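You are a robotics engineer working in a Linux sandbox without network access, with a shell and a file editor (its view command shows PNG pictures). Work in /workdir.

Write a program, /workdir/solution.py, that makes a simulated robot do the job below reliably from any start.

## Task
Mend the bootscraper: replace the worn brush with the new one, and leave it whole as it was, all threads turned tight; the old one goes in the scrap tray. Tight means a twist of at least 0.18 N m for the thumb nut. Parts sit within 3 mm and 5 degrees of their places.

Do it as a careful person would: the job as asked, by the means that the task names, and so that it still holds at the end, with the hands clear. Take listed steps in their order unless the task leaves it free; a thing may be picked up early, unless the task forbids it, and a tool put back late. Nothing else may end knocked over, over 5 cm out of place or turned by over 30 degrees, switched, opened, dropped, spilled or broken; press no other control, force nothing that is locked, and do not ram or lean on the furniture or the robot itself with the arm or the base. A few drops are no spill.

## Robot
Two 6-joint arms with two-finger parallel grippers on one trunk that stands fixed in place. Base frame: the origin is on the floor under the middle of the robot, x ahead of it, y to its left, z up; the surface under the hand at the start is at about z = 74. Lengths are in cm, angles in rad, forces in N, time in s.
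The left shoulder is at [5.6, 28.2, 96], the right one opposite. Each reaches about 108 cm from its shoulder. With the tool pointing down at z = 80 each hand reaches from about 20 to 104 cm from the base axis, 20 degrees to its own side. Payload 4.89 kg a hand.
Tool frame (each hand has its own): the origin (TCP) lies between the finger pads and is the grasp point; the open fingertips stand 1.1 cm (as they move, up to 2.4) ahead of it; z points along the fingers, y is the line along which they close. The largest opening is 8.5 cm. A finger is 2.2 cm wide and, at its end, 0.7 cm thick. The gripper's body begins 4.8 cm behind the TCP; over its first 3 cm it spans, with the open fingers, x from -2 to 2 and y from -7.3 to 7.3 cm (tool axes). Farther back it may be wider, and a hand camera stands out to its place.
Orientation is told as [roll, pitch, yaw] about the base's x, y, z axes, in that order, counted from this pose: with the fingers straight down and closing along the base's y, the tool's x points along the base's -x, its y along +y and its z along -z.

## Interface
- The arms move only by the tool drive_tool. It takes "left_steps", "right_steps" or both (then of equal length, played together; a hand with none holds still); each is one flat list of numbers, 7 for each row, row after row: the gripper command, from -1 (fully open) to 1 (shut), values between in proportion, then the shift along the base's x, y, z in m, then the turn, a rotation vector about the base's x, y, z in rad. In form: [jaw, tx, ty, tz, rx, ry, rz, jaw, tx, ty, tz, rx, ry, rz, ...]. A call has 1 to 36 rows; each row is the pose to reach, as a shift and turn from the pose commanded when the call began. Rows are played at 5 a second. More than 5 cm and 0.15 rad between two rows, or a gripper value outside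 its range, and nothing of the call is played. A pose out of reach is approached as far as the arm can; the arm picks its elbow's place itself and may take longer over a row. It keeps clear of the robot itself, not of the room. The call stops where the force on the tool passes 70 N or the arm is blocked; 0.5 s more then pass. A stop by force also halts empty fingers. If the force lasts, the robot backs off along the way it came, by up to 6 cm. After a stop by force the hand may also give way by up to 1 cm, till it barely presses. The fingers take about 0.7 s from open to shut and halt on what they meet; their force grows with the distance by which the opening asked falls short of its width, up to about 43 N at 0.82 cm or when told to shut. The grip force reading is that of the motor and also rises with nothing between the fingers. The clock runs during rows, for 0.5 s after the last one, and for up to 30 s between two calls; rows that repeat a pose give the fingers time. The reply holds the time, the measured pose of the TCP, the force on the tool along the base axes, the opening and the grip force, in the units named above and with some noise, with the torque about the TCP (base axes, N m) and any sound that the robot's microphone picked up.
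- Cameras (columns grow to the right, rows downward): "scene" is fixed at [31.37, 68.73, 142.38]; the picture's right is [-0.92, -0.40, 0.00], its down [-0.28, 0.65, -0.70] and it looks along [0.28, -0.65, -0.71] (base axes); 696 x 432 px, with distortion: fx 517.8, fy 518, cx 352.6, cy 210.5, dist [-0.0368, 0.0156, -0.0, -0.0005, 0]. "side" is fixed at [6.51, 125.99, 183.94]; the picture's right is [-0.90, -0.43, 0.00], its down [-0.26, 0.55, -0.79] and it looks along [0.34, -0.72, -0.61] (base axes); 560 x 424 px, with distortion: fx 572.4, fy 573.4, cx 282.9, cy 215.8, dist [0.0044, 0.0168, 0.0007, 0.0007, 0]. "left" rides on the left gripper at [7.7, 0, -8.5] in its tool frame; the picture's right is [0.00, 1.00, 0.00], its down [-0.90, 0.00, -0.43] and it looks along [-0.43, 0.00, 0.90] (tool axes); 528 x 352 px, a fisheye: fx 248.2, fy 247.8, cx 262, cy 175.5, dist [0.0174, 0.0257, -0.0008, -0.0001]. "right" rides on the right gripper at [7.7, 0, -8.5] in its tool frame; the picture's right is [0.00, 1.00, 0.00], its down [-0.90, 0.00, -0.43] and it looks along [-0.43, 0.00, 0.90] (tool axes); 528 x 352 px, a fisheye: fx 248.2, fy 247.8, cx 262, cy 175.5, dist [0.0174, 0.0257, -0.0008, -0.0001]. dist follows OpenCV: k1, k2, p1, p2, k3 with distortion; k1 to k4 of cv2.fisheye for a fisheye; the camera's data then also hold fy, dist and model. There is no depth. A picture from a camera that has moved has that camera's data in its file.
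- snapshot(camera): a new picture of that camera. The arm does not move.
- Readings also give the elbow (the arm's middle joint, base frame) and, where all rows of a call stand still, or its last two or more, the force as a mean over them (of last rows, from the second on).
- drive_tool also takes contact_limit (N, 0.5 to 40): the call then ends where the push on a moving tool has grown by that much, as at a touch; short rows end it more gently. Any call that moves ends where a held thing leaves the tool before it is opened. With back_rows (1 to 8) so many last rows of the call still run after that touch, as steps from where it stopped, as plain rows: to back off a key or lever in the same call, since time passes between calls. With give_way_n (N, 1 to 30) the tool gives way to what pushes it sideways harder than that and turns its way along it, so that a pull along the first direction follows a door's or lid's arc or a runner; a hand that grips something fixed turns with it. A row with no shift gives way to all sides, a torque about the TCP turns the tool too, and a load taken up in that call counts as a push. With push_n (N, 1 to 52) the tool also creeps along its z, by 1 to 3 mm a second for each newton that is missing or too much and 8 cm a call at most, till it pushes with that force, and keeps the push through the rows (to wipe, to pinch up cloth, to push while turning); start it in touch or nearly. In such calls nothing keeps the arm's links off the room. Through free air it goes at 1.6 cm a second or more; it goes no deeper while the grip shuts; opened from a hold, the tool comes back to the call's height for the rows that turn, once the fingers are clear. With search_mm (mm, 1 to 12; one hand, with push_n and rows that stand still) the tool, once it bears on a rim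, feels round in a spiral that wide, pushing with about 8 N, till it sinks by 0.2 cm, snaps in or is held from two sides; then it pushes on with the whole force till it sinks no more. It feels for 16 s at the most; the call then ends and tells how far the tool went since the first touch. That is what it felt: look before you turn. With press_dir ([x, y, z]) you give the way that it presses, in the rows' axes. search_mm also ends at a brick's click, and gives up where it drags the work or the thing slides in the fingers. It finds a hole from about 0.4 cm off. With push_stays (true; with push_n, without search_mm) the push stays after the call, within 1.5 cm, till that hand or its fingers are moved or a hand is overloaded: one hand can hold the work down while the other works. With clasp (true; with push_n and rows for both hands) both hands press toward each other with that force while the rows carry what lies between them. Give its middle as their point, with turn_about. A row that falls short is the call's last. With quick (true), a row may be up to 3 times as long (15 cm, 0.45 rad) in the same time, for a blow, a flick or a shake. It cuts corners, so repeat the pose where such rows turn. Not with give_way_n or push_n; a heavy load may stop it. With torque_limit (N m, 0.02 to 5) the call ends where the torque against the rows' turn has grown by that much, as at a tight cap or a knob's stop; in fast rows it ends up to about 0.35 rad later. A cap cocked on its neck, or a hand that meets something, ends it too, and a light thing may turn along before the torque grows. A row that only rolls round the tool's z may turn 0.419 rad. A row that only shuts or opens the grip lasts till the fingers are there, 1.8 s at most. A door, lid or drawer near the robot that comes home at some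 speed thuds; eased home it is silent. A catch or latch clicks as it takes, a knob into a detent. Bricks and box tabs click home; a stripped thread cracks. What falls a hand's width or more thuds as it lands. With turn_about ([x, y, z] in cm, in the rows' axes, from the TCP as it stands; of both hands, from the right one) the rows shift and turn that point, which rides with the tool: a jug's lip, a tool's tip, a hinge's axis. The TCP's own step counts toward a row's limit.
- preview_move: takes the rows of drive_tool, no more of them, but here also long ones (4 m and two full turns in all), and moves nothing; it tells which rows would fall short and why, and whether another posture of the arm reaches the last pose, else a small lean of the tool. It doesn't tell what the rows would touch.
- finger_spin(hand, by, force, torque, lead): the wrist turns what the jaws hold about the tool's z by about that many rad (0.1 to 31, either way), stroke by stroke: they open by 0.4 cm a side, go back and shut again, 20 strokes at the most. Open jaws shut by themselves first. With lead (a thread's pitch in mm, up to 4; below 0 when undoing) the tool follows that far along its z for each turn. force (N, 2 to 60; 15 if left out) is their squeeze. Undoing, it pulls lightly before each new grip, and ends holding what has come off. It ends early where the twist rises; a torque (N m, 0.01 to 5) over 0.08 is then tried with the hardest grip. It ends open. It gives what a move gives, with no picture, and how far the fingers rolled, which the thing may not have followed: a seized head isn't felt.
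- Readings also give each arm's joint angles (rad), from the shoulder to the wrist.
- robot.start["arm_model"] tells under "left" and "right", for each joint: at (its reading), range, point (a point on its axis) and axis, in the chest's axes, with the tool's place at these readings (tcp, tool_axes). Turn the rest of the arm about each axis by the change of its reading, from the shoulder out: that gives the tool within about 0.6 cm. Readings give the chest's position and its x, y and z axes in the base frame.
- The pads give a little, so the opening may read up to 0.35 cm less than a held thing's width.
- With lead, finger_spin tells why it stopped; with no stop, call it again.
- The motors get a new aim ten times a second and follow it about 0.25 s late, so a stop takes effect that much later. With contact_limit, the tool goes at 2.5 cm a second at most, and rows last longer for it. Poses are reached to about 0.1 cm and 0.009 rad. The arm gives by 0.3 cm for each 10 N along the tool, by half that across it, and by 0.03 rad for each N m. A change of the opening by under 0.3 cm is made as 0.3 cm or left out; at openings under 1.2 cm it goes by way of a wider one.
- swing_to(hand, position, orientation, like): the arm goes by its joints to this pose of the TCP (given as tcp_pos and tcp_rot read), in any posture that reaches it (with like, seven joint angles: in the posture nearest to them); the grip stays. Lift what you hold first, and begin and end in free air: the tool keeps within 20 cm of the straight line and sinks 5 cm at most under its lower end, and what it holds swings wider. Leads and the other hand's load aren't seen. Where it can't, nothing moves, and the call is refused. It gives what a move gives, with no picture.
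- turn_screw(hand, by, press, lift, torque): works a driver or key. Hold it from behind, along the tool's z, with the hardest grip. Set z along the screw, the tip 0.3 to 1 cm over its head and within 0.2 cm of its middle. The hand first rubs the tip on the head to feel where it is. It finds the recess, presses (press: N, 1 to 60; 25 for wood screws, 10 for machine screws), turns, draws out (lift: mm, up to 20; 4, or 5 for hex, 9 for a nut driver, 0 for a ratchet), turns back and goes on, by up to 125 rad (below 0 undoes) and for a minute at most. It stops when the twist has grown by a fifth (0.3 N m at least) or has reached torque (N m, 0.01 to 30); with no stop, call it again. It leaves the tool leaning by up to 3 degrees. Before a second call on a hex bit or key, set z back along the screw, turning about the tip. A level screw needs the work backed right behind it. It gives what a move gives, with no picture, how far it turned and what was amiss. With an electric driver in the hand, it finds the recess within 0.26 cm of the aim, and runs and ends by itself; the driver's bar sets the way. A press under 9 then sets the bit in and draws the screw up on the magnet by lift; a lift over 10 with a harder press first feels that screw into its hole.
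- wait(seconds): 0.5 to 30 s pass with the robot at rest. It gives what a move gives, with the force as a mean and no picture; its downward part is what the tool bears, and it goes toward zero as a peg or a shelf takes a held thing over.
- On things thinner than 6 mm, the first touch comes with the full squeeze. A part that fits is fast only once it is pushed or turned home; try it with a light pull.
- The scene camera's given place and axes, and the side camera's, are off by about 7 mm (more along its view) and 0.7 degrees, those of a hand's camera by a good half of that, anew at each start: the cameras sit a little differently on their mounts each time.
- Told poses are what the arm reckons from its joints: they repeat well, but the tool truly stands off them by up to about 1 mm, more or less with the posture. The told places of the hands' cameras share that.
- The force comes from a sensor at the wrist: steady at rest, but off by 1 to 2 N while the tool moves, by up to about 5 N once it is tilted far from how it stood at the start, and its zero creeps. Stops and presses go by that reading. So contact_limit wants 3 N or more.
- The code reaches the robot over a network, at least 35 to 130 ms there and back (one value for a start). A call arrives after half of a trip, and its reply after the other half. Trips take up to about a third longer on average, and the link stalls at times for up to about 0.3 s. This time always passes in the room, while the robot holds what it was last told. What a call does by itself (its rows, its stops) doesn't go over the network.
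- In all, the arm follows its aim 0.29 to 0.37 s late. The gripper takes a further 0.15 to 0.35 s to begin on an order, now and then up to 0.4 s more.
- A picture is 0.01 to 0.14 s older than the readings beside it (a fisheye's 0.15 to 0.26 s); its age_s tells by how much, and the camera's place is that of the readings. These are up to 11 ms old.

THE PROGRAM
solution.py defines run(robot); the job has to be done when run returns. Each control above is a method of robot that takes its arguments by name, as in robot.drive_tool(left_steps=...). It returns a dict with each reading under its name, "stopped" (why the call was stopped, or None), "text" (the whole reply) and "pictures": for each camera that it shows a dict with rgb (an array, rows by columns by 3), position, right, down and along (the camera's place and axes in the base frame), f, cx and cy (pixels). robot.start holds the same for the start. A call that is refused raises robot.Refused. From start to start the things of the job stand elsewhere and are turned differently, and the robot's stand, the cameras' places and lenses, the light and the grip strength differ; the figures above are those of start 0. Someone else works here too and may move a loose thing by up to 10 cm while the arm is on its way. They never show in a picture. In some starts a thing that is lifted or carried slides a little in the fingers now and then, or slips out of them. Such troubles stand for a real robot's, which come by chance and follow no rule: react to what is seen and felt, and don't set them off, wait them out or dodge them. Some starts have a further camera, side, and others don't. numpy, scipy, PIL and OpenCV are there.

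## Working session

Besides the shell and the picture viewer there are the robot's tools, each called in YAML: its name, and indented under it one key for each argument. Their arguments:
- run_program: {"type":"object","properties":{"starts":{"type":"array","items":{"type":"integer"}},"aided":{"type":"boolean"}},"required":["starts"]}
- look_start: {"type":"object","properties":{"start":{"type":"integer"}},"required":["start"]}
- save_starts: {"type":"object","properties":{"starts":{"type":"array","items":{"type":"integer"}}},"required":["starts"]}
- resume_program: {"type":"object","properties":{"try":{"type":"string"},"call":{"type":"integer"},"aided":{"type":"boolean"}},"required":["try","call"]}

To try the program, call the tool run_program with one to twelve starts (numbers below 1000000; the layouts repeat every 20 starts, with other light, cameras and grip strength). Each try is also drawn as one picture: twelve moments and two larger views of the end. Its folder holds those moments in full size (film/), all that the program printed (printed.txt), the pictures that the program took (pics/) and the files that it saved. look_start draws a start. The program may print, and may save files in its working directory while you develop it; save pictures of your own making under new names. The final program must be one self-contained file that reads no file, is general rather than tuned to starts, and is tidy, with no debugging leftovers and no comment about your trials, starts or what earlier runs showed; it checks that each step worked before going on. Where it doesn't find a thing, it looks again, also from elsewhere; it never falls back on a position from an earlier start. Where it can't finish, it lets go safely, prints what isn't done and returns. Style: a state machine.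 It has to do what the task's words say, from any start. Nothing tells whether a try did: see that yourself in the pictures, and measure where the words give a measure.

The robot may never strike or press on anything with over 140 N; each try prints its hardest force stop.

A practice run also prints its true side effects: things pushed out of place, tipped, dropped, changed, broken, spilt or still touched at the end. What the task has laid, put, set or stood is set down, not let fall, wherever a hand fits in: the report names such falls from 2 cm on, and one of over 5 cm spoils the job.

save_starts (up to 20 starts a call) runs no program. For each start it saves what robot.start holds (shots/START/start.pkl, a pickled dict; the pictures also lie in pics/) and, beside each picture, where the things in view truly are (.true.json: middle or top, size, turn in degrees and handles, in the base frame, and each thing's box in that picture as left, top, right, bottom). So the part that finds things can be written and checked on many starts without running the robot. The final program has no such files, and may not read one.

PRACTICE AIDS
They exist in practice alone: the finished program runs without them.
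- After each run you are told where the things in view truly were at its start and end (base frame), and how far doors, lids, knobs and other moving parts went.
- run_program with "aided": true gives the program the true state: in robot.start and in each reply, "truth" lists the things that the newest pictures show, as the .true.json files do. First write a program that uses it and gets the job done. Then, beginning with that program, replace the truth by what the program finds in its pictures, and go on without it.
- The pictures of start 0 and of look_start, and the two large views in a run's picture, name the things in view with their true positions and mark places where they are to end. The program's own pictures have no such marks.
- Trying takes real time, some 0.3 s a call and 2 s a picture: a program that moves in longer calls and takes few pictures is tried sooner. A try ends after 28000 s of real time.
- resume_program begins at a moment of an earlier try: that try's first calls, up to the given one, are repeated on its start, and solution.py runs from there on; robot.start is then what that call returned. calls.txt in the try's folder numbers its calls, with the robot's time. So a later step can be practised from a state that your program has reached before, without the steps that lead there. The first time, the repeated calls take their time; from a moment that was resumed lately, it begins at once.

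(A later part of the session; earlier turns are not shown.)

```bash
cd /workdir && ls && cat build.sh && wc -l src/*
```

```text
build.sh
dev
pics
runs
shots
solution.py
src
start0
tr.sh
v
#!/bin/bash
# ./build.sh [dev files...]
cd /workdir
python3 - "$@" <<'PY'
import sys,glob
s='\n\n\n'.join(open(f).read().strip('\n') for f in sorted(glob.glob('src/*.py')))+'\n'
for f in sys.argv[1:]: s+=open(f).read()
open('solution.py','w').write(s)
PY
python3 -c "import solution" && wc -l solution.py; rm -f trace.txt; rm -rf __pycache__
  152 src/10_base.py
  469 src/20_vision.py
  176 src/30_arm.py
  643 src/40_task.py
 1440 total
```

```bash
cd /workdir && cat src/40_task.py
```

```text
# ----------------------------------------------------------------- the job

MAT_Z = TABLE_Z + MAT
BOARD_Z = MAT_Z + BOARD_HEIGHT
CARRY_Z = BOARD_Z + STUD_HEIGHT + 1.0 + BRUSH_BACK      # a brush or the nut passes over the stud
OVER_WALLS_Z = BOARD_Z + WALL_HEIGHT + 2.0 + BRUSH_BACK
ON_THREAD_Z = BOARD_Z + STUD_HEIGHT - 0.18 + NUT_HEIGHT  # a nut below this has the stud's tip in its bore
KIT_SPREAD = 24.0                                       # farther beside the scraper stands the leaflet

# Places in the tray's frame and in the scraper's, whose x points to the stud.
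IN_TRAY = Pose([0, 0, TRAY_FLOOR - TRAY_HEIGHT + BRUSH_BACK])
SEAT = Pose([0, 0, BRUSH_BACK], np.pi)
NUT_SEAT = Pose([HOLE_AT, 0, BRUSH_BACK + NUT_HEIGHT], np.pi)
BRUSH_RESTS = [Pose([u, 0, BRUSH_BACK - BOARD_HEIGHT], np.pi / 2) for u in (23.0, 28.0)]
NUT_RESTS = [Pose([12.3, side * 6.2, NUT_HEIGHT], np.pi) for side in (1, -1)]

# How things lie in the hand; a brush is held by its near end and points away from the camera.
BRUSH_HOLDS, BRUSH_OPENING = [Pose([u, 0, -0.9]) for u in (8.8, 10.3, 11.8)], 5.6
NUT_HOLD, NUT_OPENING = Pose([0, 0, -1.0]), 4.2
# A fallen nut is taken with the hand pitched or rolled, and so much higher that the fingertips stay clear.
NUT_SLANTS = [Pose([0, 0, 0], 0, pitch, roll) @ Pose(back * UP)
              for pitch, roll, back in ((-0.35, 0, 0.25), (0, 0, 0), (0, 0.3, 0.6), (0, -0.3, 0.6), (0.35, 0, 0.25))]
NEAR_HOLE, FAR_HOLE, FAR_END = (Pose([u, 0, 0]) for u in (-HOLE_AT, HOLE_AT, BRUSH_LENGTH / 2))
HOLES = np.array([NEAR_HOLE.origin, FAR_HOLE.origin])
UNDERSIDE = np.array([(u, v, -BRUSH_BACK) for u in np.linspace(-13, 13, 27) for v in (-2, 2)])

TWIST, PROOF_TWIST = 0.35, 0.25                         # N m: applied, and checked; 0.18 is asked for
VISITS_ALLOWED = 12


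class Thing:
    """How a thing looks at each roll it may have, at about what height, and where it was last seen."""

    def __init__(self, name, patterns, z, measure, outline=None):
        self.name, self.patterns, self.z, self.measure, self.outline = name, patterns, z, measure, outline
        self.pose = None


class Job:
    """The state machine. Each state is a method that returns the next one.

    The states named look_at_... judge how far the work has come, and so check
    the steps before them. After a setback the hands set down what they hold,
    and the work goes on from the last of these states.
    """

    def __init__(self, robot):
        self.robot = robot
        self.fitter, self.remover = Arm(robot, "right"), Arm(robot, "left")
        self.scraper = Thing("scraper", {0.0: FRAME_PATTERN}, BOARD_Z, self.measure_flat, BOARD_OUTLINE)
        self.tray = Thing("tray", {0.0: TRAY_PATTERN}, MAT_Z + TRAY_HEIGHT, self.measure_flat, TRAY_OUTLINE)
        self.worn = Thing("worn brush", WORN_BRUSH_PATTERNS, MAT_Z + BRUSH_BACK + 1.0, self.measure_brush)
        self.new = Thing("new brush", NEW_BRUSH_PATTERNS, MAT_Z + BRUSH_BACK + 1.0, self.measure_brush)
        self.nut = Thing("nut", {0.0: NUT_PATTERN}, BOARD_Z + NUT_HEIGHT, self.measure_nut)
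        self.hold, self.lean = None, 0.0    # the held thing's pose in the hand, and apart from that its roll
        self.nut_tilt, self.wary = 0.0, False   # after a setback, the nut may have fallen over
        self.swings = cycle((0.0, 0.008, -0.008, 0.016, -0.016))
        self.to_do = {self.worn: "the worn brush isn't in the tray",
                      self.new: "the new brush isn't fitted",
                      self.nut: "the nut isn't tightened on the new brush"}

    def run(self):
        state = checkpoint = self.survey
        visits = Counter()
        while state is not None and visits[state] < VISITS_ALLOWED:
            visits[state] += 1
            if state.__name__.startswith("look_at"):
                checkpoint = state
            try:
                state = state()
            except (Setback, self.robot.Refused) as setback:
                print(f"{state.__name__}: {setback}")
                self.with_both_arms(Arm.let_go)
                state, self.wary = checkpoint, True
        for action in (Arm.let_go, Arm.park, Arm.go_home):
            self.with_both_arms(action)
        print("Not done: " + "; ".join(self.to_do.values()) if self.to_do else
              f"Done. The nut bears a twist of {PROOF_TWIST} N m without turning.")

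    def with_both_arms(self, action):
        for arm in (self.fitter, self.remover):
            try:
                action(arm)
            except (Setback, self.robot.Refused) as setback:
                print(f"{action.__name__}: {setback}")

    # States: getting to know the place

    def survey(self):
        """Find the scraper roughly in the first pictures."""
        pictures, middle = self.robot.start["pictures"], np.array([65.0, 0.0, BOARD_Z])
        hands = [View(pictures[arm.name], arm.camera, arm.pose, arm.opening)
                 for arm in (self.fitter, self.remover)]
        scene = [View(pictures["scene"], Camera(pictures["scene"]))]
        pose, _ = max((search(views, FRAME_PATTERN, middle, 45, cell=0.5) for views in (hands, scene)),
                      key=lambda found: found[1])
        self.scraper.pose = pose.facing(-np.pi / 2)
        return self.look_at_scraper

    def look_at_scraper(self):
        """Calibrate the cameras; the hand at the nut's end of the scraper is to be the fitter."""
        for arm in (self.remover, self.fitter):
            if not arm.camera.calibrated:
                self.calibrate(arm)
        for _ in range(2):
            seat = self.frame @ NUT_SEAT
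            self.remover.park()
            if search([self.fitter.look_at(seat)], NUT_PATTERN, seat.origin, 1.5, [0], 0.15)[1] > 0.7:
                self.nut.pose, self.worn.pose = seat, self.frame @ SEAT
                return self.look_at_nut_to_remove
            self.scraper.pose, self.fitter, self.remover = self.frame.reversed(), self.remover, self.fitter
        self.find(self.fitter, self.scraper)
        raise Setback("the nut doesn't show on either end")

    # States: taking the nut off

    def look_at_nut_to_remove(self):
        self.track_frame(self.fitter, self.find(self.fitter, self.nut))
        u, v, _ = self.frame.to_own(self.nut.pose.origin)
        if self.on_stud(self.nut.pose) and not self.nut_tilt:
            return self.unscrew_nut
        if self.nut_tilt or (abs(v) < WALL_INSIDE and abs(u) < BOARD_LENGTH / 2):
            self.straddle_nut()
            return self.lay_nut_aside
        return self.look_at_worn_brush

    def unscrew_nut(self):
        arm = self.fitter
        self.straddle_nut()
        if self.stands_proud(self.nut.pose) and self.yields_to_pull(arm):
            return self.lay_nut_aside
        for _ in range(3):
            if "come off" in arm.spin(by=-25.0, lead=-THREAD_PITCH_MM, force=25, torque=1.0):
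                return self.lay_nut_aside
        arm.open(NUT_OPENING)
        return self.look_at_nut_to_remove

    def lay_nut_aside(self):
        arm, rest = self.fitter, self.nut_rest()
        arm.grip(2 * NUT_RADIUS)
        if self.nut_tilt:
            return self.stand_nut_up
        self.carry_nut(rest)
        self.set_down(arm, self.nut, rest)
        return self.look_at_nut_to_remove

    def stand_nut_up(self):
        """A fallen nut is set down with the hand tipped out over the board's end, which turns its head upward."""
        arm, rest = self.fitter, self.nut_rest().reversed()
        tipped = Pose(rest.origin, rest.yaw, min(self.nut_tilt + arm.aim.pitch, 0.96))
        self.carry_nut(rest)
        arm.move(tipped.raised(2.5) @ self.hold.inverse, step=1.0)
        self.set_down(arm, self.nut, tipped)
        arm.move(arm.aim @ Pose(4 * UP), step=0.5)
        return self.look_at_nut_to_remove

    # States: scrapping the worn brush

    def look_at_worn_brush(self):
        arm = self.remover
        self.find(arm, self.tray)
        view = self.find(arm, self.worn)
        if self.in_tray(self.worn.pose):
            self.to_do.pop(self.worn, None)
            return self.look_at_new_brush
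        self.track_frame(arm, view)
        return self.scrap_worn_brush

    def scrap_worn_brush(self):
        arm = self.remover
        self.tray.pose = self.tray.pose.facing(self.handy_yaw(arm))
        self.pick_brush(arm, self.worn)
        self.bring_over(arm, self.worn, self.tray, IN_TRAY)
        self.set_down(arm, self.worn, self.tray.pose @ IN_TRAY)
        return self.look_at_worn_brush

    # States: fitting the new brush

    def look_at_new_brush(self):
        self.locate_frame(self.fitter)
        self.find(self.fitter, self.new)
        if self.is_seated(self.new.pose):
            self.to_do.pop(self.new, None)
            return self.look_at_nut_to_fit
        return self.fit_new_brush

    def fit_new_brush(self):
        """Each time that the far hole has missed the pin, the brush is swung another way about the stud."""
        arm = self.fitter
        self.pick_brush(arm, self.new)
        if abs(self.lean) > 0.08:
            return self.lay_new_brush_flat
        self.bring_over(arm, self.new, self.scraper, SEAT)
        seat = self.thread_on_stud(arm) @ NEAR_HOLE @ Pose([0, 0, 0], next(self.swings)) @ FAR_HOLE
        arm.true_up(seat.raised(PIN_HEIGHT + 0.4) @ self.hold.inverse)
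        self.set_down(arm, self.new, seat)
        return self.look_at_new_brush

    def lay_new_brush_flat(self):
        """A brush that is held askew goes onto the mat, held end first, and turned back enough to settle flat."""
        arm = self.fitter
        turned_back = Pose([0, 0, 0], pitch=-0.03, roll=np.clip(self.lean, -0.6, 0.6) - self.lean)
        rests = [(self.frame @ rest).facing(self.handy_yaw(arm)) for rest in BRUSH_RESTS]
        tools = [rest @ turned_back @ self.hold.inverse for rest in rests + [rest.reversed() for rest in rests]]
        rest = self.first_free_grip(arm, tools, arm.opening + 1.6) @ self.hold
        self.carry_brush(arm, self.new, rest)
        arm.move(rest.raised(3) @ self.hold.inverse, step=1.0)
        self.set_down(arm, self.new, rest)
        arm.move(arm.aim @ Pose(3 * UP), step=0.5)
        return self.look_at_new_brush

    # States: putting the nut back

    def look_at_nut_to_fit(self):
        self.track_frame(self.fitter, self.find(self.fitter, self.nut))
        self.straddle_nut()
        if self.nut_tilt or apart(self.hold.origin, NUT_HOLD.origin) > 0.1:
            return self.lay_nut_aside
        return self.tighten_nut if self.on_stud(self.nut.pose) else self.start_nut

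    def start_nut(self):
        """Press the nut onto the stud, and feel round for the stud if it doesn't sink."""
        arm, seat = self.fitter, self.frame @ NUT_SEAT
        arm.grip(2 * NUT_RADIUS)
        self.carry_nut(seat)
        arm.feel_way(seat.raised(0.3) @ self.hold.inverse, step=0.15, limit=3)
        for feeling_round in ({}, {"search_mm": 3}):
            stop = arm.drive([arm.aim] * 10, push_n=8, **feeling_round) or ""
            arm.aim, self.nut.pose = arm.pose, arm.pose @ self.hold
            if "sank" in stop or self.nut.pose.origin[2] < ON_THREAD_Z:
                return self.tighten_nut
        return self.lay_nut_aside

    def tighten_nut(self):
        for _ in range(4):
            if self.fitter.spin(by=25.0, lead=THREAD_PITCH_MM, force=20, torque=TWIST):
                break
        self.fitter.open(NUT_OPENING)
        return self.check_nut

    def check_nut(self):
        self.nut.pose = self.frame @ NUT_SEAT
        self.straddle_nut()
        if not self.bears_twist(self.fitter):
            raise Setback("the nut still turns")
        if self.stands_proud(self.nut.pose):
            return self.unscrew_nut
        del self.to_do[self.nut]
        return None

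    # Finding things

    @property
    def frame(self):
        return self.scraper.pose

    def inward_yaw(self, arm):
        """The direction along the scraper from this hand's end to its middle."""
        return self.frame.reversed().yaw if arm is self.fitter else self.frame.yaw

    def handy_yaw(self, arm):
        """Midway between pointing away from the robot and pointing into the scraper."""
        return self.inward_yaw(arm) + arm.side * np.pi / 4

    def lookouts(self, arm, thing):
        """Where to look for a thing, from what height and how far around: where it was, then all over."""
        place = thing.pose
        if place is None:
            place = Pose(self.frame.origin - 27 * heading(self.inward_yaw(arm)), self.frame.yaw + np.pi / 2)
        else:
            yield place.facing(self.handy_yaw(arm)), LOOK_Z, 3
        yield place.facing(self.handy_yaw(arm)), LOOK_Z, 24
        yield Pose(place.origin, place.yaw + np.pi / 2).facing(self.handy_yaw(arm)), HIGH_Z, 24
        for x, y in ((55, 30), (75, 30), (75, 0), (55, 0), (55, -20)):
            yield Pose([x, arm.side * y, TABLE_Z]), HIGH_Z, 24

    def find(self, arm, thing):
        """Search for a thing's colours and measure its pose. Gives the view that shows it."""
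        (self.remover if arm is self.fitter else self.fitter).park()
        for lookout, z, reach in self.lookouts(arm, thing):
            view = arm.look_at(lookout, z)
            guesses = self.sightings(thing, view, lookout, reach, 0.7 if reach < 10 else 0.55)
            if not guesses:
                continue
            best = guesses[0].facing(self.handy_yaw(arm))
            if z != LOOK_Z or apart(best.origin, lookout.origin) > 2.5 or abs(np.sin(best.yaw - lookout.yaw)) > 0.3:
                view = arm.look_at(best)
                guesses = self.sightings(thing, view, best, 8, 0.4)
            for guess in guesses:
                pose = thing.measure(thing, view, guess, arm)
                if pose is not None:
                    thing.pose = pose if thing.pose is None or thing is self.nut else pose.facing(thing.pose.yaw)
                    return view
        raise Setback(f"the {thing.name} wasn't found")

    def sightings(self, thing, view, place, reach, least):
        """The poses near a place at which the thing's colours show well enough, the likeliest first."""
        options = dict(yaws=[self.inward_yaw(self.fitter)], cell=0.2) if thing is self.nut else {}
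        found = []
        for roll, pattern in thing.patterns.items():
            pose, score = search([view], pattern, at_height(place.origin, thing.z), reach, **options)
            astray = thing is not self.scraper and abs(self.frame.to_own(pose.origin)[1]) > KIT_SPREAD
            if not astray and score > (0.8 if roll else least):
                found.append((score - 0.05 * abs(roll), pose @ leaning(roll)))
        return [pose for _, pose in sorted(found, key=itemgetter(0), reverse=True)]

    def measure_flat(self, thing, view, guess, arm):
        """The pose of the scraper or the tray, or None."""
        guesses = [guess @ Pose([shift, 0, 0]) for shift in (0, -0.8, 0.8)]
        found = best_fit(view, thing.outline, guesses, FLAT, calibrate=not arm.camera.calibrated,
< truncated lines 311-362 >
...m which both ends of the board show."""
        return Pose(self.frame.origin + 1.7 * heading(yaw), yaw)

    def locate_frame(self, arm):
        self.find(arm, self.scraper)
        view = arm.look_at(self.along_frame(self.inward_yaw(arm)), CLOSE_Z)
        self.scraper.pose = self.measure_flat(self.scraper, view, self.frame, arm) or self.frame

    def calibrate(self, arm):
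        """Fit the camera's mount and the scraper's pose together, to views from all sides."""
        self.find(arm, self.scraper)
        inward = self.inward_yaw(arm)
        across = Pose(self.frame.origin, inward + np.pi / 2).facing(self.handy_yaw(arm))
        views = [arm.look_at(self.along_frame(inward + np.pi), CLOSE_Z),
                 arm.look_at(across @ Pose([6, 9, 0]), CLOSE_Z),
                 arm.look_at(across @ Pose([6, 0, 0]), LOOK_Z + 4),
                 arm.look_at(across @ Pose([6, -9, 0]), CLOSE_Z),
                 arm.look_at(self.along_frame(inward), CLOSE_Z)]
        found = fit(views, BOARD_OUTLINE, self.frame, FLAT, spans=(1.2, 0.7, 0.35, 0.15, 0.08),
                    boxes=wall_boxes(self.frame), calibrate=True)
        if found.share < 0.85:
            raise Setback("the views of the scraper don't agree")
        self.scraper.pose, arm.camera.mount = found.pose, found.mount

    # Judging where things are

    def on_stud(self, nut):
        return apart(nut.origin, (self.frame @ NUT_SEAT).origin) < 0.7

    def stands_proud(self, nut):
        return nut.origin[2] > (self.frame @ NUT_SEAT).origin[2] + 0.3

    def in_tray(self, brush):
        """Within the rim, there is nothing but the tray's floor to lie on."""
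        spread = np.abs(self.tray.pose.to_own(brush.levelled().to_base(UNDERSIDE))).max(0)
        return spread[0] < TRAY_LENGTH / 2 - 0.2 and spread[1] < TRAY_WIDTH / 2 - 0.2

    def is_seated(self, brush):
        seat = self.frame @ SEAT
        return np.all(np.abs(seat.to_own(brush.facing(seat.yaw).to_base(HOLES)) - HOLES) < (0.4, 0.4, 0.6))

    def over_pegs(self, points, margin):
        """Which of the points lie over the stud or the pin."""
        u, v, _ = self.frame.to_own(points).T
        return np.hypot(np.abs(u) - HOLE_AT, v) < HOLE_RADIUS + margin

    def hits(self, points, margin, with_brush=False):
        """Whether any of the points lies in the scraper or the tray's rim, or within the margin beside them."""
        u, v, z = self.frame.to_own(points).T
        hit = self.over_pegs(points, margin) & (z < np.where(u > 0, STUD_HEIGHT, PIN_HEIGHT))
        u, v = np.abs(u) - margin, np.abs(v)
        hit |= (u < BOARD_LENGTH / 2) & (v < BOARD_WIDTH / 2 + margin) & (z < -0.3)
        hit |= (u < WALL_END) & (v > WALL_INSIDE - margin) & (v < WALL_OUTSIDE + margin) & (z < WALL_HEIGHT)
        if with_brush:
            top = np.where(u < BRISTLE_END, BRUSH_BACK + BRISTLE_HEIGHT, BRUSH_BACK - 0.3)
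            hit |= (u < BRUSH_LENGTH / 2) & (v < BRUSH_WIDTH / 2 + margin) & (z < top)
        if self.tray.pose is not None:
            u, v, z = self.tray.pose.to_own(points).T
            outside = np.maximum(np.abs(u) - TRAY_LENGTH / 2, np.abs(v) - TRAY_WIDTH / 2)
            hit |= (outside > -0.3 - margin) & (outside < margin) & (z < -0.3)
        return bool(hit.any())

    def first_free_grip(self, arm, tools, opening, with_brush=False):
        """The first of these poses at which the hand can come down and shut without touching anything."""
        hand = np.vstack([hand_points(opening), hand_points(opening - 1.5)])
        for margin in (0.3, 0.0):
            for tool in tools:
                if arm.reaches(tool.raised(4)) and not self.hits(tool.to_base(hand), margin, with_brush):
                    return tool
        raise Setback("there is no room for a grip")

    # Handling the brushes

    def pick_brush(self, arm, brush):
        """Grip a brush by one end and lift it; off the pegs in stages, since its far end may catch there."""
        tool = self.straddle_brush(arm, brush)
        self.note_hold(tool, brush)
        arm.grip(BRUSH_WIDTH * abs(np.cos(self.lean)) + BRUSH_BACK * abs(np.sin(self.lean)))
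        lift = max(CARRY_Z - BRUSH_BACK - brush.pose.to_base(UNDERSIDE)[:, 2].min(), 1.0)
        droops = []
        for height in np.linspace(0, lift, 4) if self.over_pegs(brush.pose.to_base(HOLES), 0.1).any() else [lift]:
            arm.move(tool @ Pose(height / tool.axes[2, 2] * UP), step=0.4, limit=8)
            self.see_held_brush(arm, brush)
            droops.append(self.hold.pitch)
            if droops[-1] - droops[0] > 0.045:
                raise Setback(f"the {brush.name} tipped in the fingers")

    def straddle_brush(self, arm, brush):
        """Put the open fingers round one end of a brush, leaning with it if it lies steeply. Gives the hand's pose."""
        lying, toppled = brush.pose.facing(self.handy_yaw(arm)), on_its_side(brush.pose)
        opening = BRUSH_OPENING - toppled * (BRUSH_WIDTH - BRUSH_BACK - 0.6)

        def upper_face(pose):
            return pose @ flank(pose) if toppled else unrolled(pose)

        grips = [upper_face(way) @ hold.inverse for hold in BRUSH_HOLDS for way in (lying, lying.reversed())]
        tools = [Pose(grip.origin, grip.yaw, grip.pitch - np.clip(grip.pitch, -slant, slant), grip.roll)
                 for slant in (0.1, 0.25) for grip in grips]
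        tool = self.first_free_grip(arm, tools, opening)
        arm.travel(tool @ Pose(4 * UP), opening)
        view, lying = arm.look(), lying.facing(tool.yaw)
        if toppled:
            seen = fit_flank(view, [lying], ALIGNED, 0.65)
        else:
            seen = fit_end(view, [view.along_sight(unrolled(lying) @ NEAR_HOLE @ Pose([shift, 0, 0]), rise)
                                  for rise in (0, -0.8, 0.8, -2.0) for shift in (0, -0.4, 0.4)], ALIGNED)
        if seen is None:
            raise Setback(f"the {brush.name} isn't where it was")
        brush.pose = seen if toppled else seen @ FAR_HOLE
        grip = upper_face(brush.pose) @ upper_face(lying).inverse @ tool
        tool = Pose(grip.origin, grip.yaw, tool.pitch, tool.roll)
        arm.move(tool @ Pose(3 * UP), tool, step=0.4, limit=5)
        return tool

    def note_hold(self, tool, brush):
        in_hand = tool.inverse @ brush.pose
        self.hold, self.lean = unrolled(in_hand), in_hand.roll

    def see_held_brush(self, arm, brush):
        """Measure how the brush lies in the hand; the flat pads keep it straight, but it may slide or droop."""
        view = arm.look()
        hold = Pose([self.hold.origin[0], 0, self.hold.origin[2]], 0, self.hold.pitch)
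        brush.pose = view.tool @ hold @ leaning(self.lean)
        if on_its_side(leaning(self.lean)):
            return view     # edge on, too little of it shows to measure
        end = fit_end(view, [view.tool @ Pose([shift, 0, drop], 0, droop) @ hold @ NEAR_HOLE
                             for shift, drop in ((0, 0), (0, -0.5), (0.4, 0), (-0.4, 0))
                             for droop in (0, 0.12, 0.25, -0.12)], HELD)
        if end is None:
            raise Setback(f"the {brush.name} doesn't show in the fingers")
        brush.pose = end @ FAR_HOLE
        self.note_hold(view.tool, brush)
        if abs(self.hold.pitch) > 0.3:
            raise Setback(f"the {brush.name} droops too far")
        return view

    def plan_route(self, arm, start, goal):
        """Level poses of the held brush from start to goal: low and between the walls, if there is a way."""
        def through(*poses):
            tips = [arm.unwound(pose @ FAR_END) for pose in poses]
            return [tip @ FAR_END.inverse for tip in path_through(tips, 1.0, 0.05)]

        def is_free(path, margin):
            tools = [pose @ self.hold.inverse for pose in path]
            points = [pose.to_base(UNDERSIDE) for pose in path]
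            return all(map(arm.reaches, tools)) and not self.hits(np.vstack(points), margin)

        start, goal = start.levelled(CARRY_Z), goal.levelled(CARRY_Z)
        mouth = Pose(at_height(self.frame.origin, CARRY_Z), self.inward_yaw(arm)) @ Pose([-WALL_END, 0, 0])
        gates = [[mouth @ Pose([-4, 0, 0], angle) @ FAR_END.inverse, mouth @ Pose([4, 0, 0]) @ FAR_END.inverse]
                 for angle in (0, 0.4, -0.4, 0.8, -0.8)]
        paths = sorted((through(start, *way, goal) for way in ([], *gates, *(gate[::-1] for gate in gates))), key=len)
        for margin in (1.2, 0.6, 0.0):
            for path in paths:
                if is_free(path, margin):
                    return [start, *path]
        return through(start, start.levelled(OVER_WALLS_Z), goal.levelled(OVER_WALLS_Z), goal)

    def carry_brush(self, arm, brush, goal):
        """Bring the held brush over the goal, levelling it after each leg of the way. Gives the last view."""
        path, done, stops = self.plan_route(arm, unrolled(brush.pose), goal), 0, 0
        while stops < 4:
            leg = path[done:done + 14]
            try:
                stopped = arm.feel_way(*(pose @ self.hold.inverse for pose in leg), step=2.0, limit=6)
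            finally:
                brush.pose = arm.pose @ self.hold
            view = self.see_held_brush(arm, brush)
            if stopped:
                nearest = np.argmin([np.linalg.norm((pose @ NEAR_HOLE).origin - arm.pose.origin) for pose in leg])
                done, stops = max(done + nearest - 5, 0), stops + 1
            elif done + len(leg) < len(path):
                done += len(leg) - 1
            else:
                return view
        raise Setback(f"the {brush.name} meets something on its way")

    def bring_over(self, arm, brush, target, place):
        """Carry the held brush over its place on the scraper or in the tray, wherever that is by then."""
        for _ in range(3):
            view = self.carry_brush(arm, brush, target.pose @ place)
            if not self.has_moved(target, view):
                return
            pose = target.measure(target, view, search([view], target.patterns[0], target.pose.origin, 12)[0], arm)
            if pose is None:
                break
            target.pose = pose.facing(target.pose.yaw)
        raise Setback(f"the {target.name} isn't where it was")

    def thread_on_stud(self, arm):
        """Lower the held brush until the stud is in its hole. Gives the seat, as it was felt."""
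        for nudge in np.vstack([[0, 0], [0, 0], ring(0.15, 6), ring(0.3, 8)]):
            seat = self.frame @ SEAT @ Pose([*nudge, 0])
            arm.true_up(seat.raised(STUD_HEIGHT + 0.5) @ self.hold.inverse)
            if not arm.feel_way(seat.raised(PIN_HEIGHT + 0.4) @ self.hold.inverse, step=0.15, limit=4):
                return seat
            arm.move(arm.aim.raised(1.0), step=0.5)
            self.see_held_brush(arm, self.new)
        raise Setback("the stud didn't go into the hole")

    def set_down(self, arm, thing, place):
        """Lower the held thing to its place, and let go once it bears there."""
        thing.pose, tool = place, place @ self.hold.inverse
        arm.move(tool.raised(min(arm.aim.origin[2] - tool.origin[2], 2.0)), step=0.4, limit=5)
        if not arm.feel_way(tool.raised(-0.9), step=0.12, limit=4):
            raise Setback(f"nothing bears the {thing.name} where it should")
        arm.open(arm.opening + 1.5)

    # Handling the nut

    def nut_rest(self):
        return min((self.frame @ rest for rest in NUT_RESTS), key=lambda p: apart(p.origin, self.fitter.shoulder))

    def see_nut(self, guess):
        """The nut's pose, from close by; a fallen nut has no level face to measure."""
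        if self.nut_tilt:
            return guess
        view = self.fitter.look()
        pose, _ = search([view], NUT_PATTERN, guess.origin, 1.5, [guess.yaw], 0.1)
        guesses = [view.along_sight(start.levelled(), rise) for start in (guess, pose) for rise in (0, 0.7, -0.7)]
        found = best_fit(view, NUT_OUTLINE, [guess, guess.raised(0.7), guess.raised(-0.5), *guesses], UPRIGHT,
                         spans=(0.35, 0.15, 0.06))
        if found.share < 0.65:
            raise Setback("the nut isn't where it should be")
        self.nut.pose = found.pose
        return found.pose

    def straddle_nut(self):
        """Put the open fingers round the nut; off its middle only where it lies close to something."""
        arm, nut = self.fitter, self.nut.pose
        yaws = self.inward_yaw(arm) + np.array(sorted(np.arange(-12, 12) * np.pi / 12, key=abs))
        grips = [Pose(nut.origin, yaw) for yaw in ([nut.yaw] if 0 < self.nut_tilt < np.pi else yaws)]
        if self.nut_tilt:
            grips = [grip @ slant for slant in NUT_SLANTS for grip in grips]
        tools = [grip @ Pose([x, y, 0]) @ NUT_HOLD.inverse
                 for x, y in grid((0, 0.6, -0.6), (0, 0.35, -0.35)) for grip in grips]
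        tool = self.first_free_grip(arm, tools, NUT_OPENING, with_brush=True)
        self.hold = Pose(tool.to_own(nut.origin))
        arm.travel(tool @ Pose(3 * UP), NUT_OPENING)
        seen = self.see_nut(nut)
        if 0 < nut.origin[2] - seen.origin[2] < 0.6:
            seen = seen.levelled(nut.origin[2])
        tool = Pose(seen.origin, tool.yaw, tool.pitch, tool.roll) @ self.hold.inverse
        arm.move(tool @ Pose(2 * UP), tool, step=0.3, limit=5)

    def carry_nut(self, goal):
        """Lift the held nut and bring it over the goal, measuring how it lies in the fingers."""
        arm, goal = self.fitter, goal.levelled(CARRY_Z)

        def see_hold():
            self.hold = Pose(arm.pose.to_own(self.see_nut(arm.pose @ self.hold).origin))

        try:
            arm.move(arm.aim.levelled(CARRY_Z - self.hold.origin[2]), step=0.5, limit=12)
            see_hold()
            start, end = arm.aim.levelled(CARRY_Z - self.hold.origin[2]), arm.unwound(goal @ self.hold.inverse)
            hand = [tool.to_base(hand_points(2 * NUT_RADIUS)) for tool in path_through([start, end], 1.0)]
            over = [start.levelled(TRAVEL_Z), end.levelled(TRAVEL_Z)] if self.hits(np.vstack(hand), 0.3, True) else []
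            arm.move(start, *over, end, step=1.0, limit=6)
            see_hold()
            arm.move(goal @ self.hold.inverse, step=0.5)
        finally:
            self.nut.pose = (arm.pose @ self.hold).levelled()

    def yields_to_pull(self, arm):
        """Grip the nut and pull lightly. Tells whether it came along."""
        arm.grip(2 * NUT_RADIUS)
        held_back = arm.feel_way(arm.aim.raised(0.8), step=0.08, limit=4)
        if held_back:
            arm.open(NUT_OPENING)
        return not held_back

    def bears_twist(self, arm):
        """Grip the nut and turn it on slowly. Tells whether the twist stopped the hand."""
        arm.grip(2 * NUT_RADIUS)
        stop = arm.drive(path_through([arm.aim, arm.aim @ Pose([0, 0, 0], -0.3)], 1.0, 0.015), torque_limit=PROOF_TWIST)
        arm.open(NUT_OPENING)
        return "torque" in (stop or "")


def run(robot):
    Job(robot).run()
```

```bash
cd /workdir && sed -n 305,366p src/40_task.py; cat src/30_arm.py
```

```text
        return [pose for _, pose in sorted(found, key=itemgetter(0), reverse=True)]

    def measure_flat(self, thing, view, guess, arm):
        """The pose of the scraper or the tray, or None."""
        guesses = [guess @ Pose([shift, 0, 0]) for shift in (0, -0.8, 0.8)]
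        found = best_fit(view, thing.outline, guesses, FLAT, calibrate=not arm.camera.calibrated,
                         boxes=wall_boxes(guess if thing is self.scraper else self.frame))
        return found.pose if found.share > 0.65 else None

    def measure_nut(self, nut, view, guess, arm):
        """The nut's pose, or None. From afar its height is unsure, so it is taken to lie on what is there."""
        ground = MAT_Z if match([view], ON_MAT_PATTERN, guess) > 0.4 else TABLE_Z
        for z, length, width in ((BOARD_Z + BRUSH_BACK, BRUSH_LENGTH, BRUSH_WIDTH),
                                 (BOARD_Z, BOARD_LENGTH, BOARD_WIDTH), (ground, np.inf, np.inf)):
            guess = view.along_sight(guess, z + NUT_HEIGHT - guess.origin[2])
            if np.all(np.abs(self.frame.to_own(guess.origin)[:2]) < (length / 2, width / 2)):
                break
        guesses = [guess @ Pose([*shift, 0]) for shift in np.vstack([[0, 0], ring(0.5, 6)])]
        found = best_fit(view, NUT_OUTLINE, guesses, FLAT, spans=(0.4, 0.2, 0.1))
        if found.share > 0.65 and (self.on_stud(found.pose) or not self.wary):
            self.nut_tilt = 0.0
            return found.pose
        views = [arm.look_at(Pose(guess.origin, arm.bearing(guess.origin) + angle), TRAVEL_Z)
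                 for angle in np.pi / 4 * np.array([3, 1, -1, -3])]
        overlap, pose, self.nut_tilt = fit_nut_shape(views, guess, wall_boxes(self.frame))
        return pose if overlap > 0.6 else None

    def measure_brush(self, brush, view, guess, arm):
        """A brush's pose, or None. Unless it lies on its side, that takes a closer look at each of its ends."""
        if on_its_side(guess):
            return fit_flank(view, [view.along_sight(guess @ Pose([shift, 0, 0]), rise)
                                    for rise in (0, 1.2, -1.2) for shift in (0, -0.8, 0.8)], TOPPLED, 0.85)
        guess = guess.facing(self.handy_yaw(arm))
        close = arm.look_at(guess, TRAVEL_Z)
        near = fit_end(close, [close.along_sight(guess @ NEAR_HOLE @ Pose([shift, 0, 0]), rise)
                               for rise in (0, 2.5) for shift in (0, -0.5, 0.5, -1, 1, -1.5, 1.5)], LYING)
        if near is None:
            return None
        end = unrolled(near).levelled() @ FAR_HOLE @ FAR_HOLE
        far = fit_end(arm.look_at(end, TRAVEL_Z),
                      [(end @ Pose([0, shift, rise])).reversed()
                       for shift in (0, -0.5, 0.5) for rise in (0, 1.4, -1.4, 2.8, -2.8, 4.2, -4.2)], LYING)
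        if far is None or abs(np.linalg.norm(far.origin - near.origin) - 2 * HOLE_AT) > 0.6:
            return None
        x, y, z = far.origin - near.origin
        return Pose((near.origin + far.origin) / 2, np.arctan2(y, x), -np.arctan2(z, np.hypot(x, y)),
                    (near.roll - far.roll) / 2)

    def has_moved(self, thing, view):
        found = fit([view], thing.outline, thing.pose, FLAT, boxes=wall_boxes(self.frame))
        return found.share < 0.6 or apart(found.pose.origin, thing.pose.origin) > 0.5

    def track_frame(self, arm, view):
        if self.has_moved(self.scraper, view):
            self.locate_frame(arm)

    def along_frame(self, yaw):
        """A lookout from which both ends of the board show."""
        return Pose(self.frame.origin + 1.7 * heading(yaw), yaw)

    def locate_frame(self, arm):
        self.find(arm, self.scraper)
# ---------------------------------------------------------------- the arms

TRAVEL_Z = 89.5     # empty fingers pass over the side brushes
CLOSE_Z = 91.5      # the scraper's board fills the picture
LOOK_Z = 99.0       # a whole brush is in the picture
HIGH_Z = 106.0      # over all that stands on the table


class Setback(Exception):
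    """A step didn't work."""


class Arm:
    """One arm with its gripper and camera.

    Its aim is the pose last commanded, from which each call counts its rows.
    Its load is the width of what it holds, or None.
    """

    def __init__(self, robot, name):
        self.robot, self.name, self.readings = robot, name, robot.start
        self.shoulder = np.add(robot.start["chest position"], robot.start["arm_model"][name]["point"][0])
        self.side = np.sign(self.shoulder[1])
        self.jaw, self.load, self.aim, self.home = -1.0, None, self.pose, self.pose
        self.camera = Camera(robot.start["pictures"][name], self.pose)

    def read(self, reading):
        return np.array(self.readings[f"{self.name}_{reading}"], float)

    @property
    def pose(self):
        return self.unwound(Pose.from_vector([*self.read("tcp_pos"), *self.read("tcp_rot")]))

    @property
    def opening(self):
        return float(self.read("gripper_width"))

    # What the arm can reach

    def bearing(self, point):
        """The hand's yaw at this point with the wrist in the middle of its range."""
        x, y = (point - self.shoulder)[:2]
        return np.arctan2(y, x) + self.side * np.arcsin(min(1.0, WRIST_ASIDE / np.hypot(x, y)))

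    def unwound(self, pose):
        """The pose with its yaw counted as the wrist has to turn to it."""
        bearing = self.bearing(pose.origin)
        return Pose(pose.origin, bearing + wrap(pose.yaw - bearing), pose.pitch, pose.roll)

    def nearest_reachable(self, pose, spare=0.0):
        rise = pose.origin[2] + WRIST_ABOVE - self.shoulder[2]
        ahead = WRIST_BEHIND + np.sqrt(max((ARM_STRETCH - spare) ** 2 - rise ** 2, 0.0))
        share = min(1.0, np.hypot(ahead, WRIST_ASIDE) / apart(pose.origin, self.shoulder))
        origin = at_height(self.shoulder + share * (pose.origin - self.shoulder), pose.origin[2])
        bearing = self.bearing(origin)
        yaw = bearing + np.clip(wrap(pose.yaw - bearing), -WRIST_RANGE, WRIST_RANGE)
        return Pose(origin, yaw, pose.pitch, pose.roll)

    def reaches(self, pose):
        return np.allclose(self.nearest_reachable(pose).vector, self.unwound(pose).vector)

    # Moving

    def take_readings(self, reply, aim=None):
        """Keep a reply's readings; without an aim that still holds, the pose stands in for it."""
        self.readings = reply
        self.aim = aim if aim is not None and not reply["stopped"] else self.pose
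        if self.load is not None and (self.opening < self.load - 0.7 or "left the tool" in str(reply["stopped"])):
            self.load = None
            raise Setback(f"the {self.name} hand lost what it held")
        return reply["stopped"]

    def drive(self, poses, **options):
        """Play one row for each pose. Gives why the call was stopped, or None."""
        steps = []
        for pose in poses:
            rotation = Rotation.from_matrix(pose.axes @ self.aim.axes.T).as_rotvec()
            steps += [self.jaw, *(pose.origin - self.aim.origin) / 100, *rotation]
        reply = self.robot.drive_tool(**{f"{self.name}_steps": [float(s) for s in steps]}, **options)
        return self.take_readings(reply, poses[-1])

    def feel_way(self, *poses, step, limit=None):
        """Go straight through the poses; tells whether something stopped the hand on the way."""
        path = path_through([self.aim, *map(self.unwound, poses)], step)
        path.append(path[-1])
        options = {} if limit is None else {"contact_limit": limit}
        for rows in np.array_split(np.array(path), len(path) // 24 + 1):
            if self.drive(list(rows), **options):
                return True
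            if np.linalg.norm(self.pose.origin - self.aim.origin) > 1.0:
                self.aim = self.pose
                raise Setback(f"the {self.name} hand fell short")
        return False

    def move(self, *poses, step=4.0, limit=None):
        if self.feel_way(*poses, step=step, limit=limit):
            raise Setback(f"the {self.name} hand met something")

    def rise(self, z):
        """Go straight up to at least this height; a tilted hand levels out on the upper half of the way."""
        height = max(z - self.aim.origin[2], 0.0)
        halfway = [self.aim.raised(height / 2)] if self.aim.tilt > 0.05 else []
        if height > 0.1 or halfway:
            self.move(*halfway, self.nearest_reachable(self.aim.raised(height).levelled()), step=3.0)

    def travel(self, pose, opening):
        """Take the empty hand up, over and down to a pose, and set its opening on the way."""
        self.rise(TRAVEL_Z)
        self.jaw = max(-1.0, 1 - 2 * opening / FULL_OPENING)
        self.move(self.nearest_reachable(pose.levelled(max(pose.origin[2], TRAVEL_Z)), 1.0))
        if pose.origin[2] < TRAVEL_Z:
            self.move(pose, step=1.0, limit=6)

    def park(self):
        place = Pose([self.shoulder[0] + 44, self.shoulder[1], HIGH_Z])
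        if apart(self.aim.origin, place.origin) > 2:
            self.rise(LOOK_Z)
            self.move(place)

    def go_home(self):
        self.travel(self.home, FULL_OPENING)

    def settle(self):
        """Let the hand come to rest, and learn from where it rests what its aim is."""
        aim = self.aim
        self.take_readings(self.robot.wait(seconds=0.5), aim)
        self.aim = Pose.from_vector(aim.vector + 0.3 * (self.pose.vector - aim.vector))

    def true_up(self, pose):
        """Reach a pose with an exact yaw. The wrist ignores small turns, so it swings out and back."""
        self.move(pose, step=1.0)
        for _ in range(4):
            if abs(wrap(self.pose.yaw - pose.yaw)) < 0.002:
                return
            self.drive([self.aim @ Pose([0, 0, 0], 0.028)])
            self.drive([self.unwound(pose)])
            self.settle()

    # Gripping and looking

    def open(self, opening):
        self.jaw, self.load = max(-1.0, 1 - 2 * opening / FULL_OPENING), None
        self.drive([self.aim] * 3)

    def grip(self, width):
        """Shut on a thing of this width."""
        self.jaw = 1.0
        self.drive([self.aim] * 3)
        if not -0.5 < self.opening - width < 0.4:
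            self.open(width + 1.5)
            raise Setback(f"the {self.name} hand didn't get its grip")
        self.load = self.opening

    def let_go(self):
        """Set down what the hand holds, on whatever is under it, and ease the fingers."""
        try:
            if self.load is not None:
                self.feel_way(self.aim.raised(TABLE_Z + 2.0 - self.aim.origin[2]), step=0.2, limit=4)
        finally:
            if self.jaw == 1.0:
                self.open(self.opening + 1.5)

    def spin(self, **options):
        """Turn a nut with the fingers. Gives why they stopped."""
        self.load = None
        return self.take_readings(self.robot.finger_spin(hand=self.name, **options)) or ""

    def look(self):
        self.settle()
        picture = self.robot.snapshot(camera=self.name)["pictures"][self.name]
        return View(picture, self.camera, self.pose, self.opening)

    def look_at(self, pose, z=LOOK_Z):
        """A view from above along this pose's yaw."""
        self.travel(Pose(at_height(pose.origin - 4 * heading(pose.yaw), z), pose.yaw), FULL_OPENING)
        return self.look()
```

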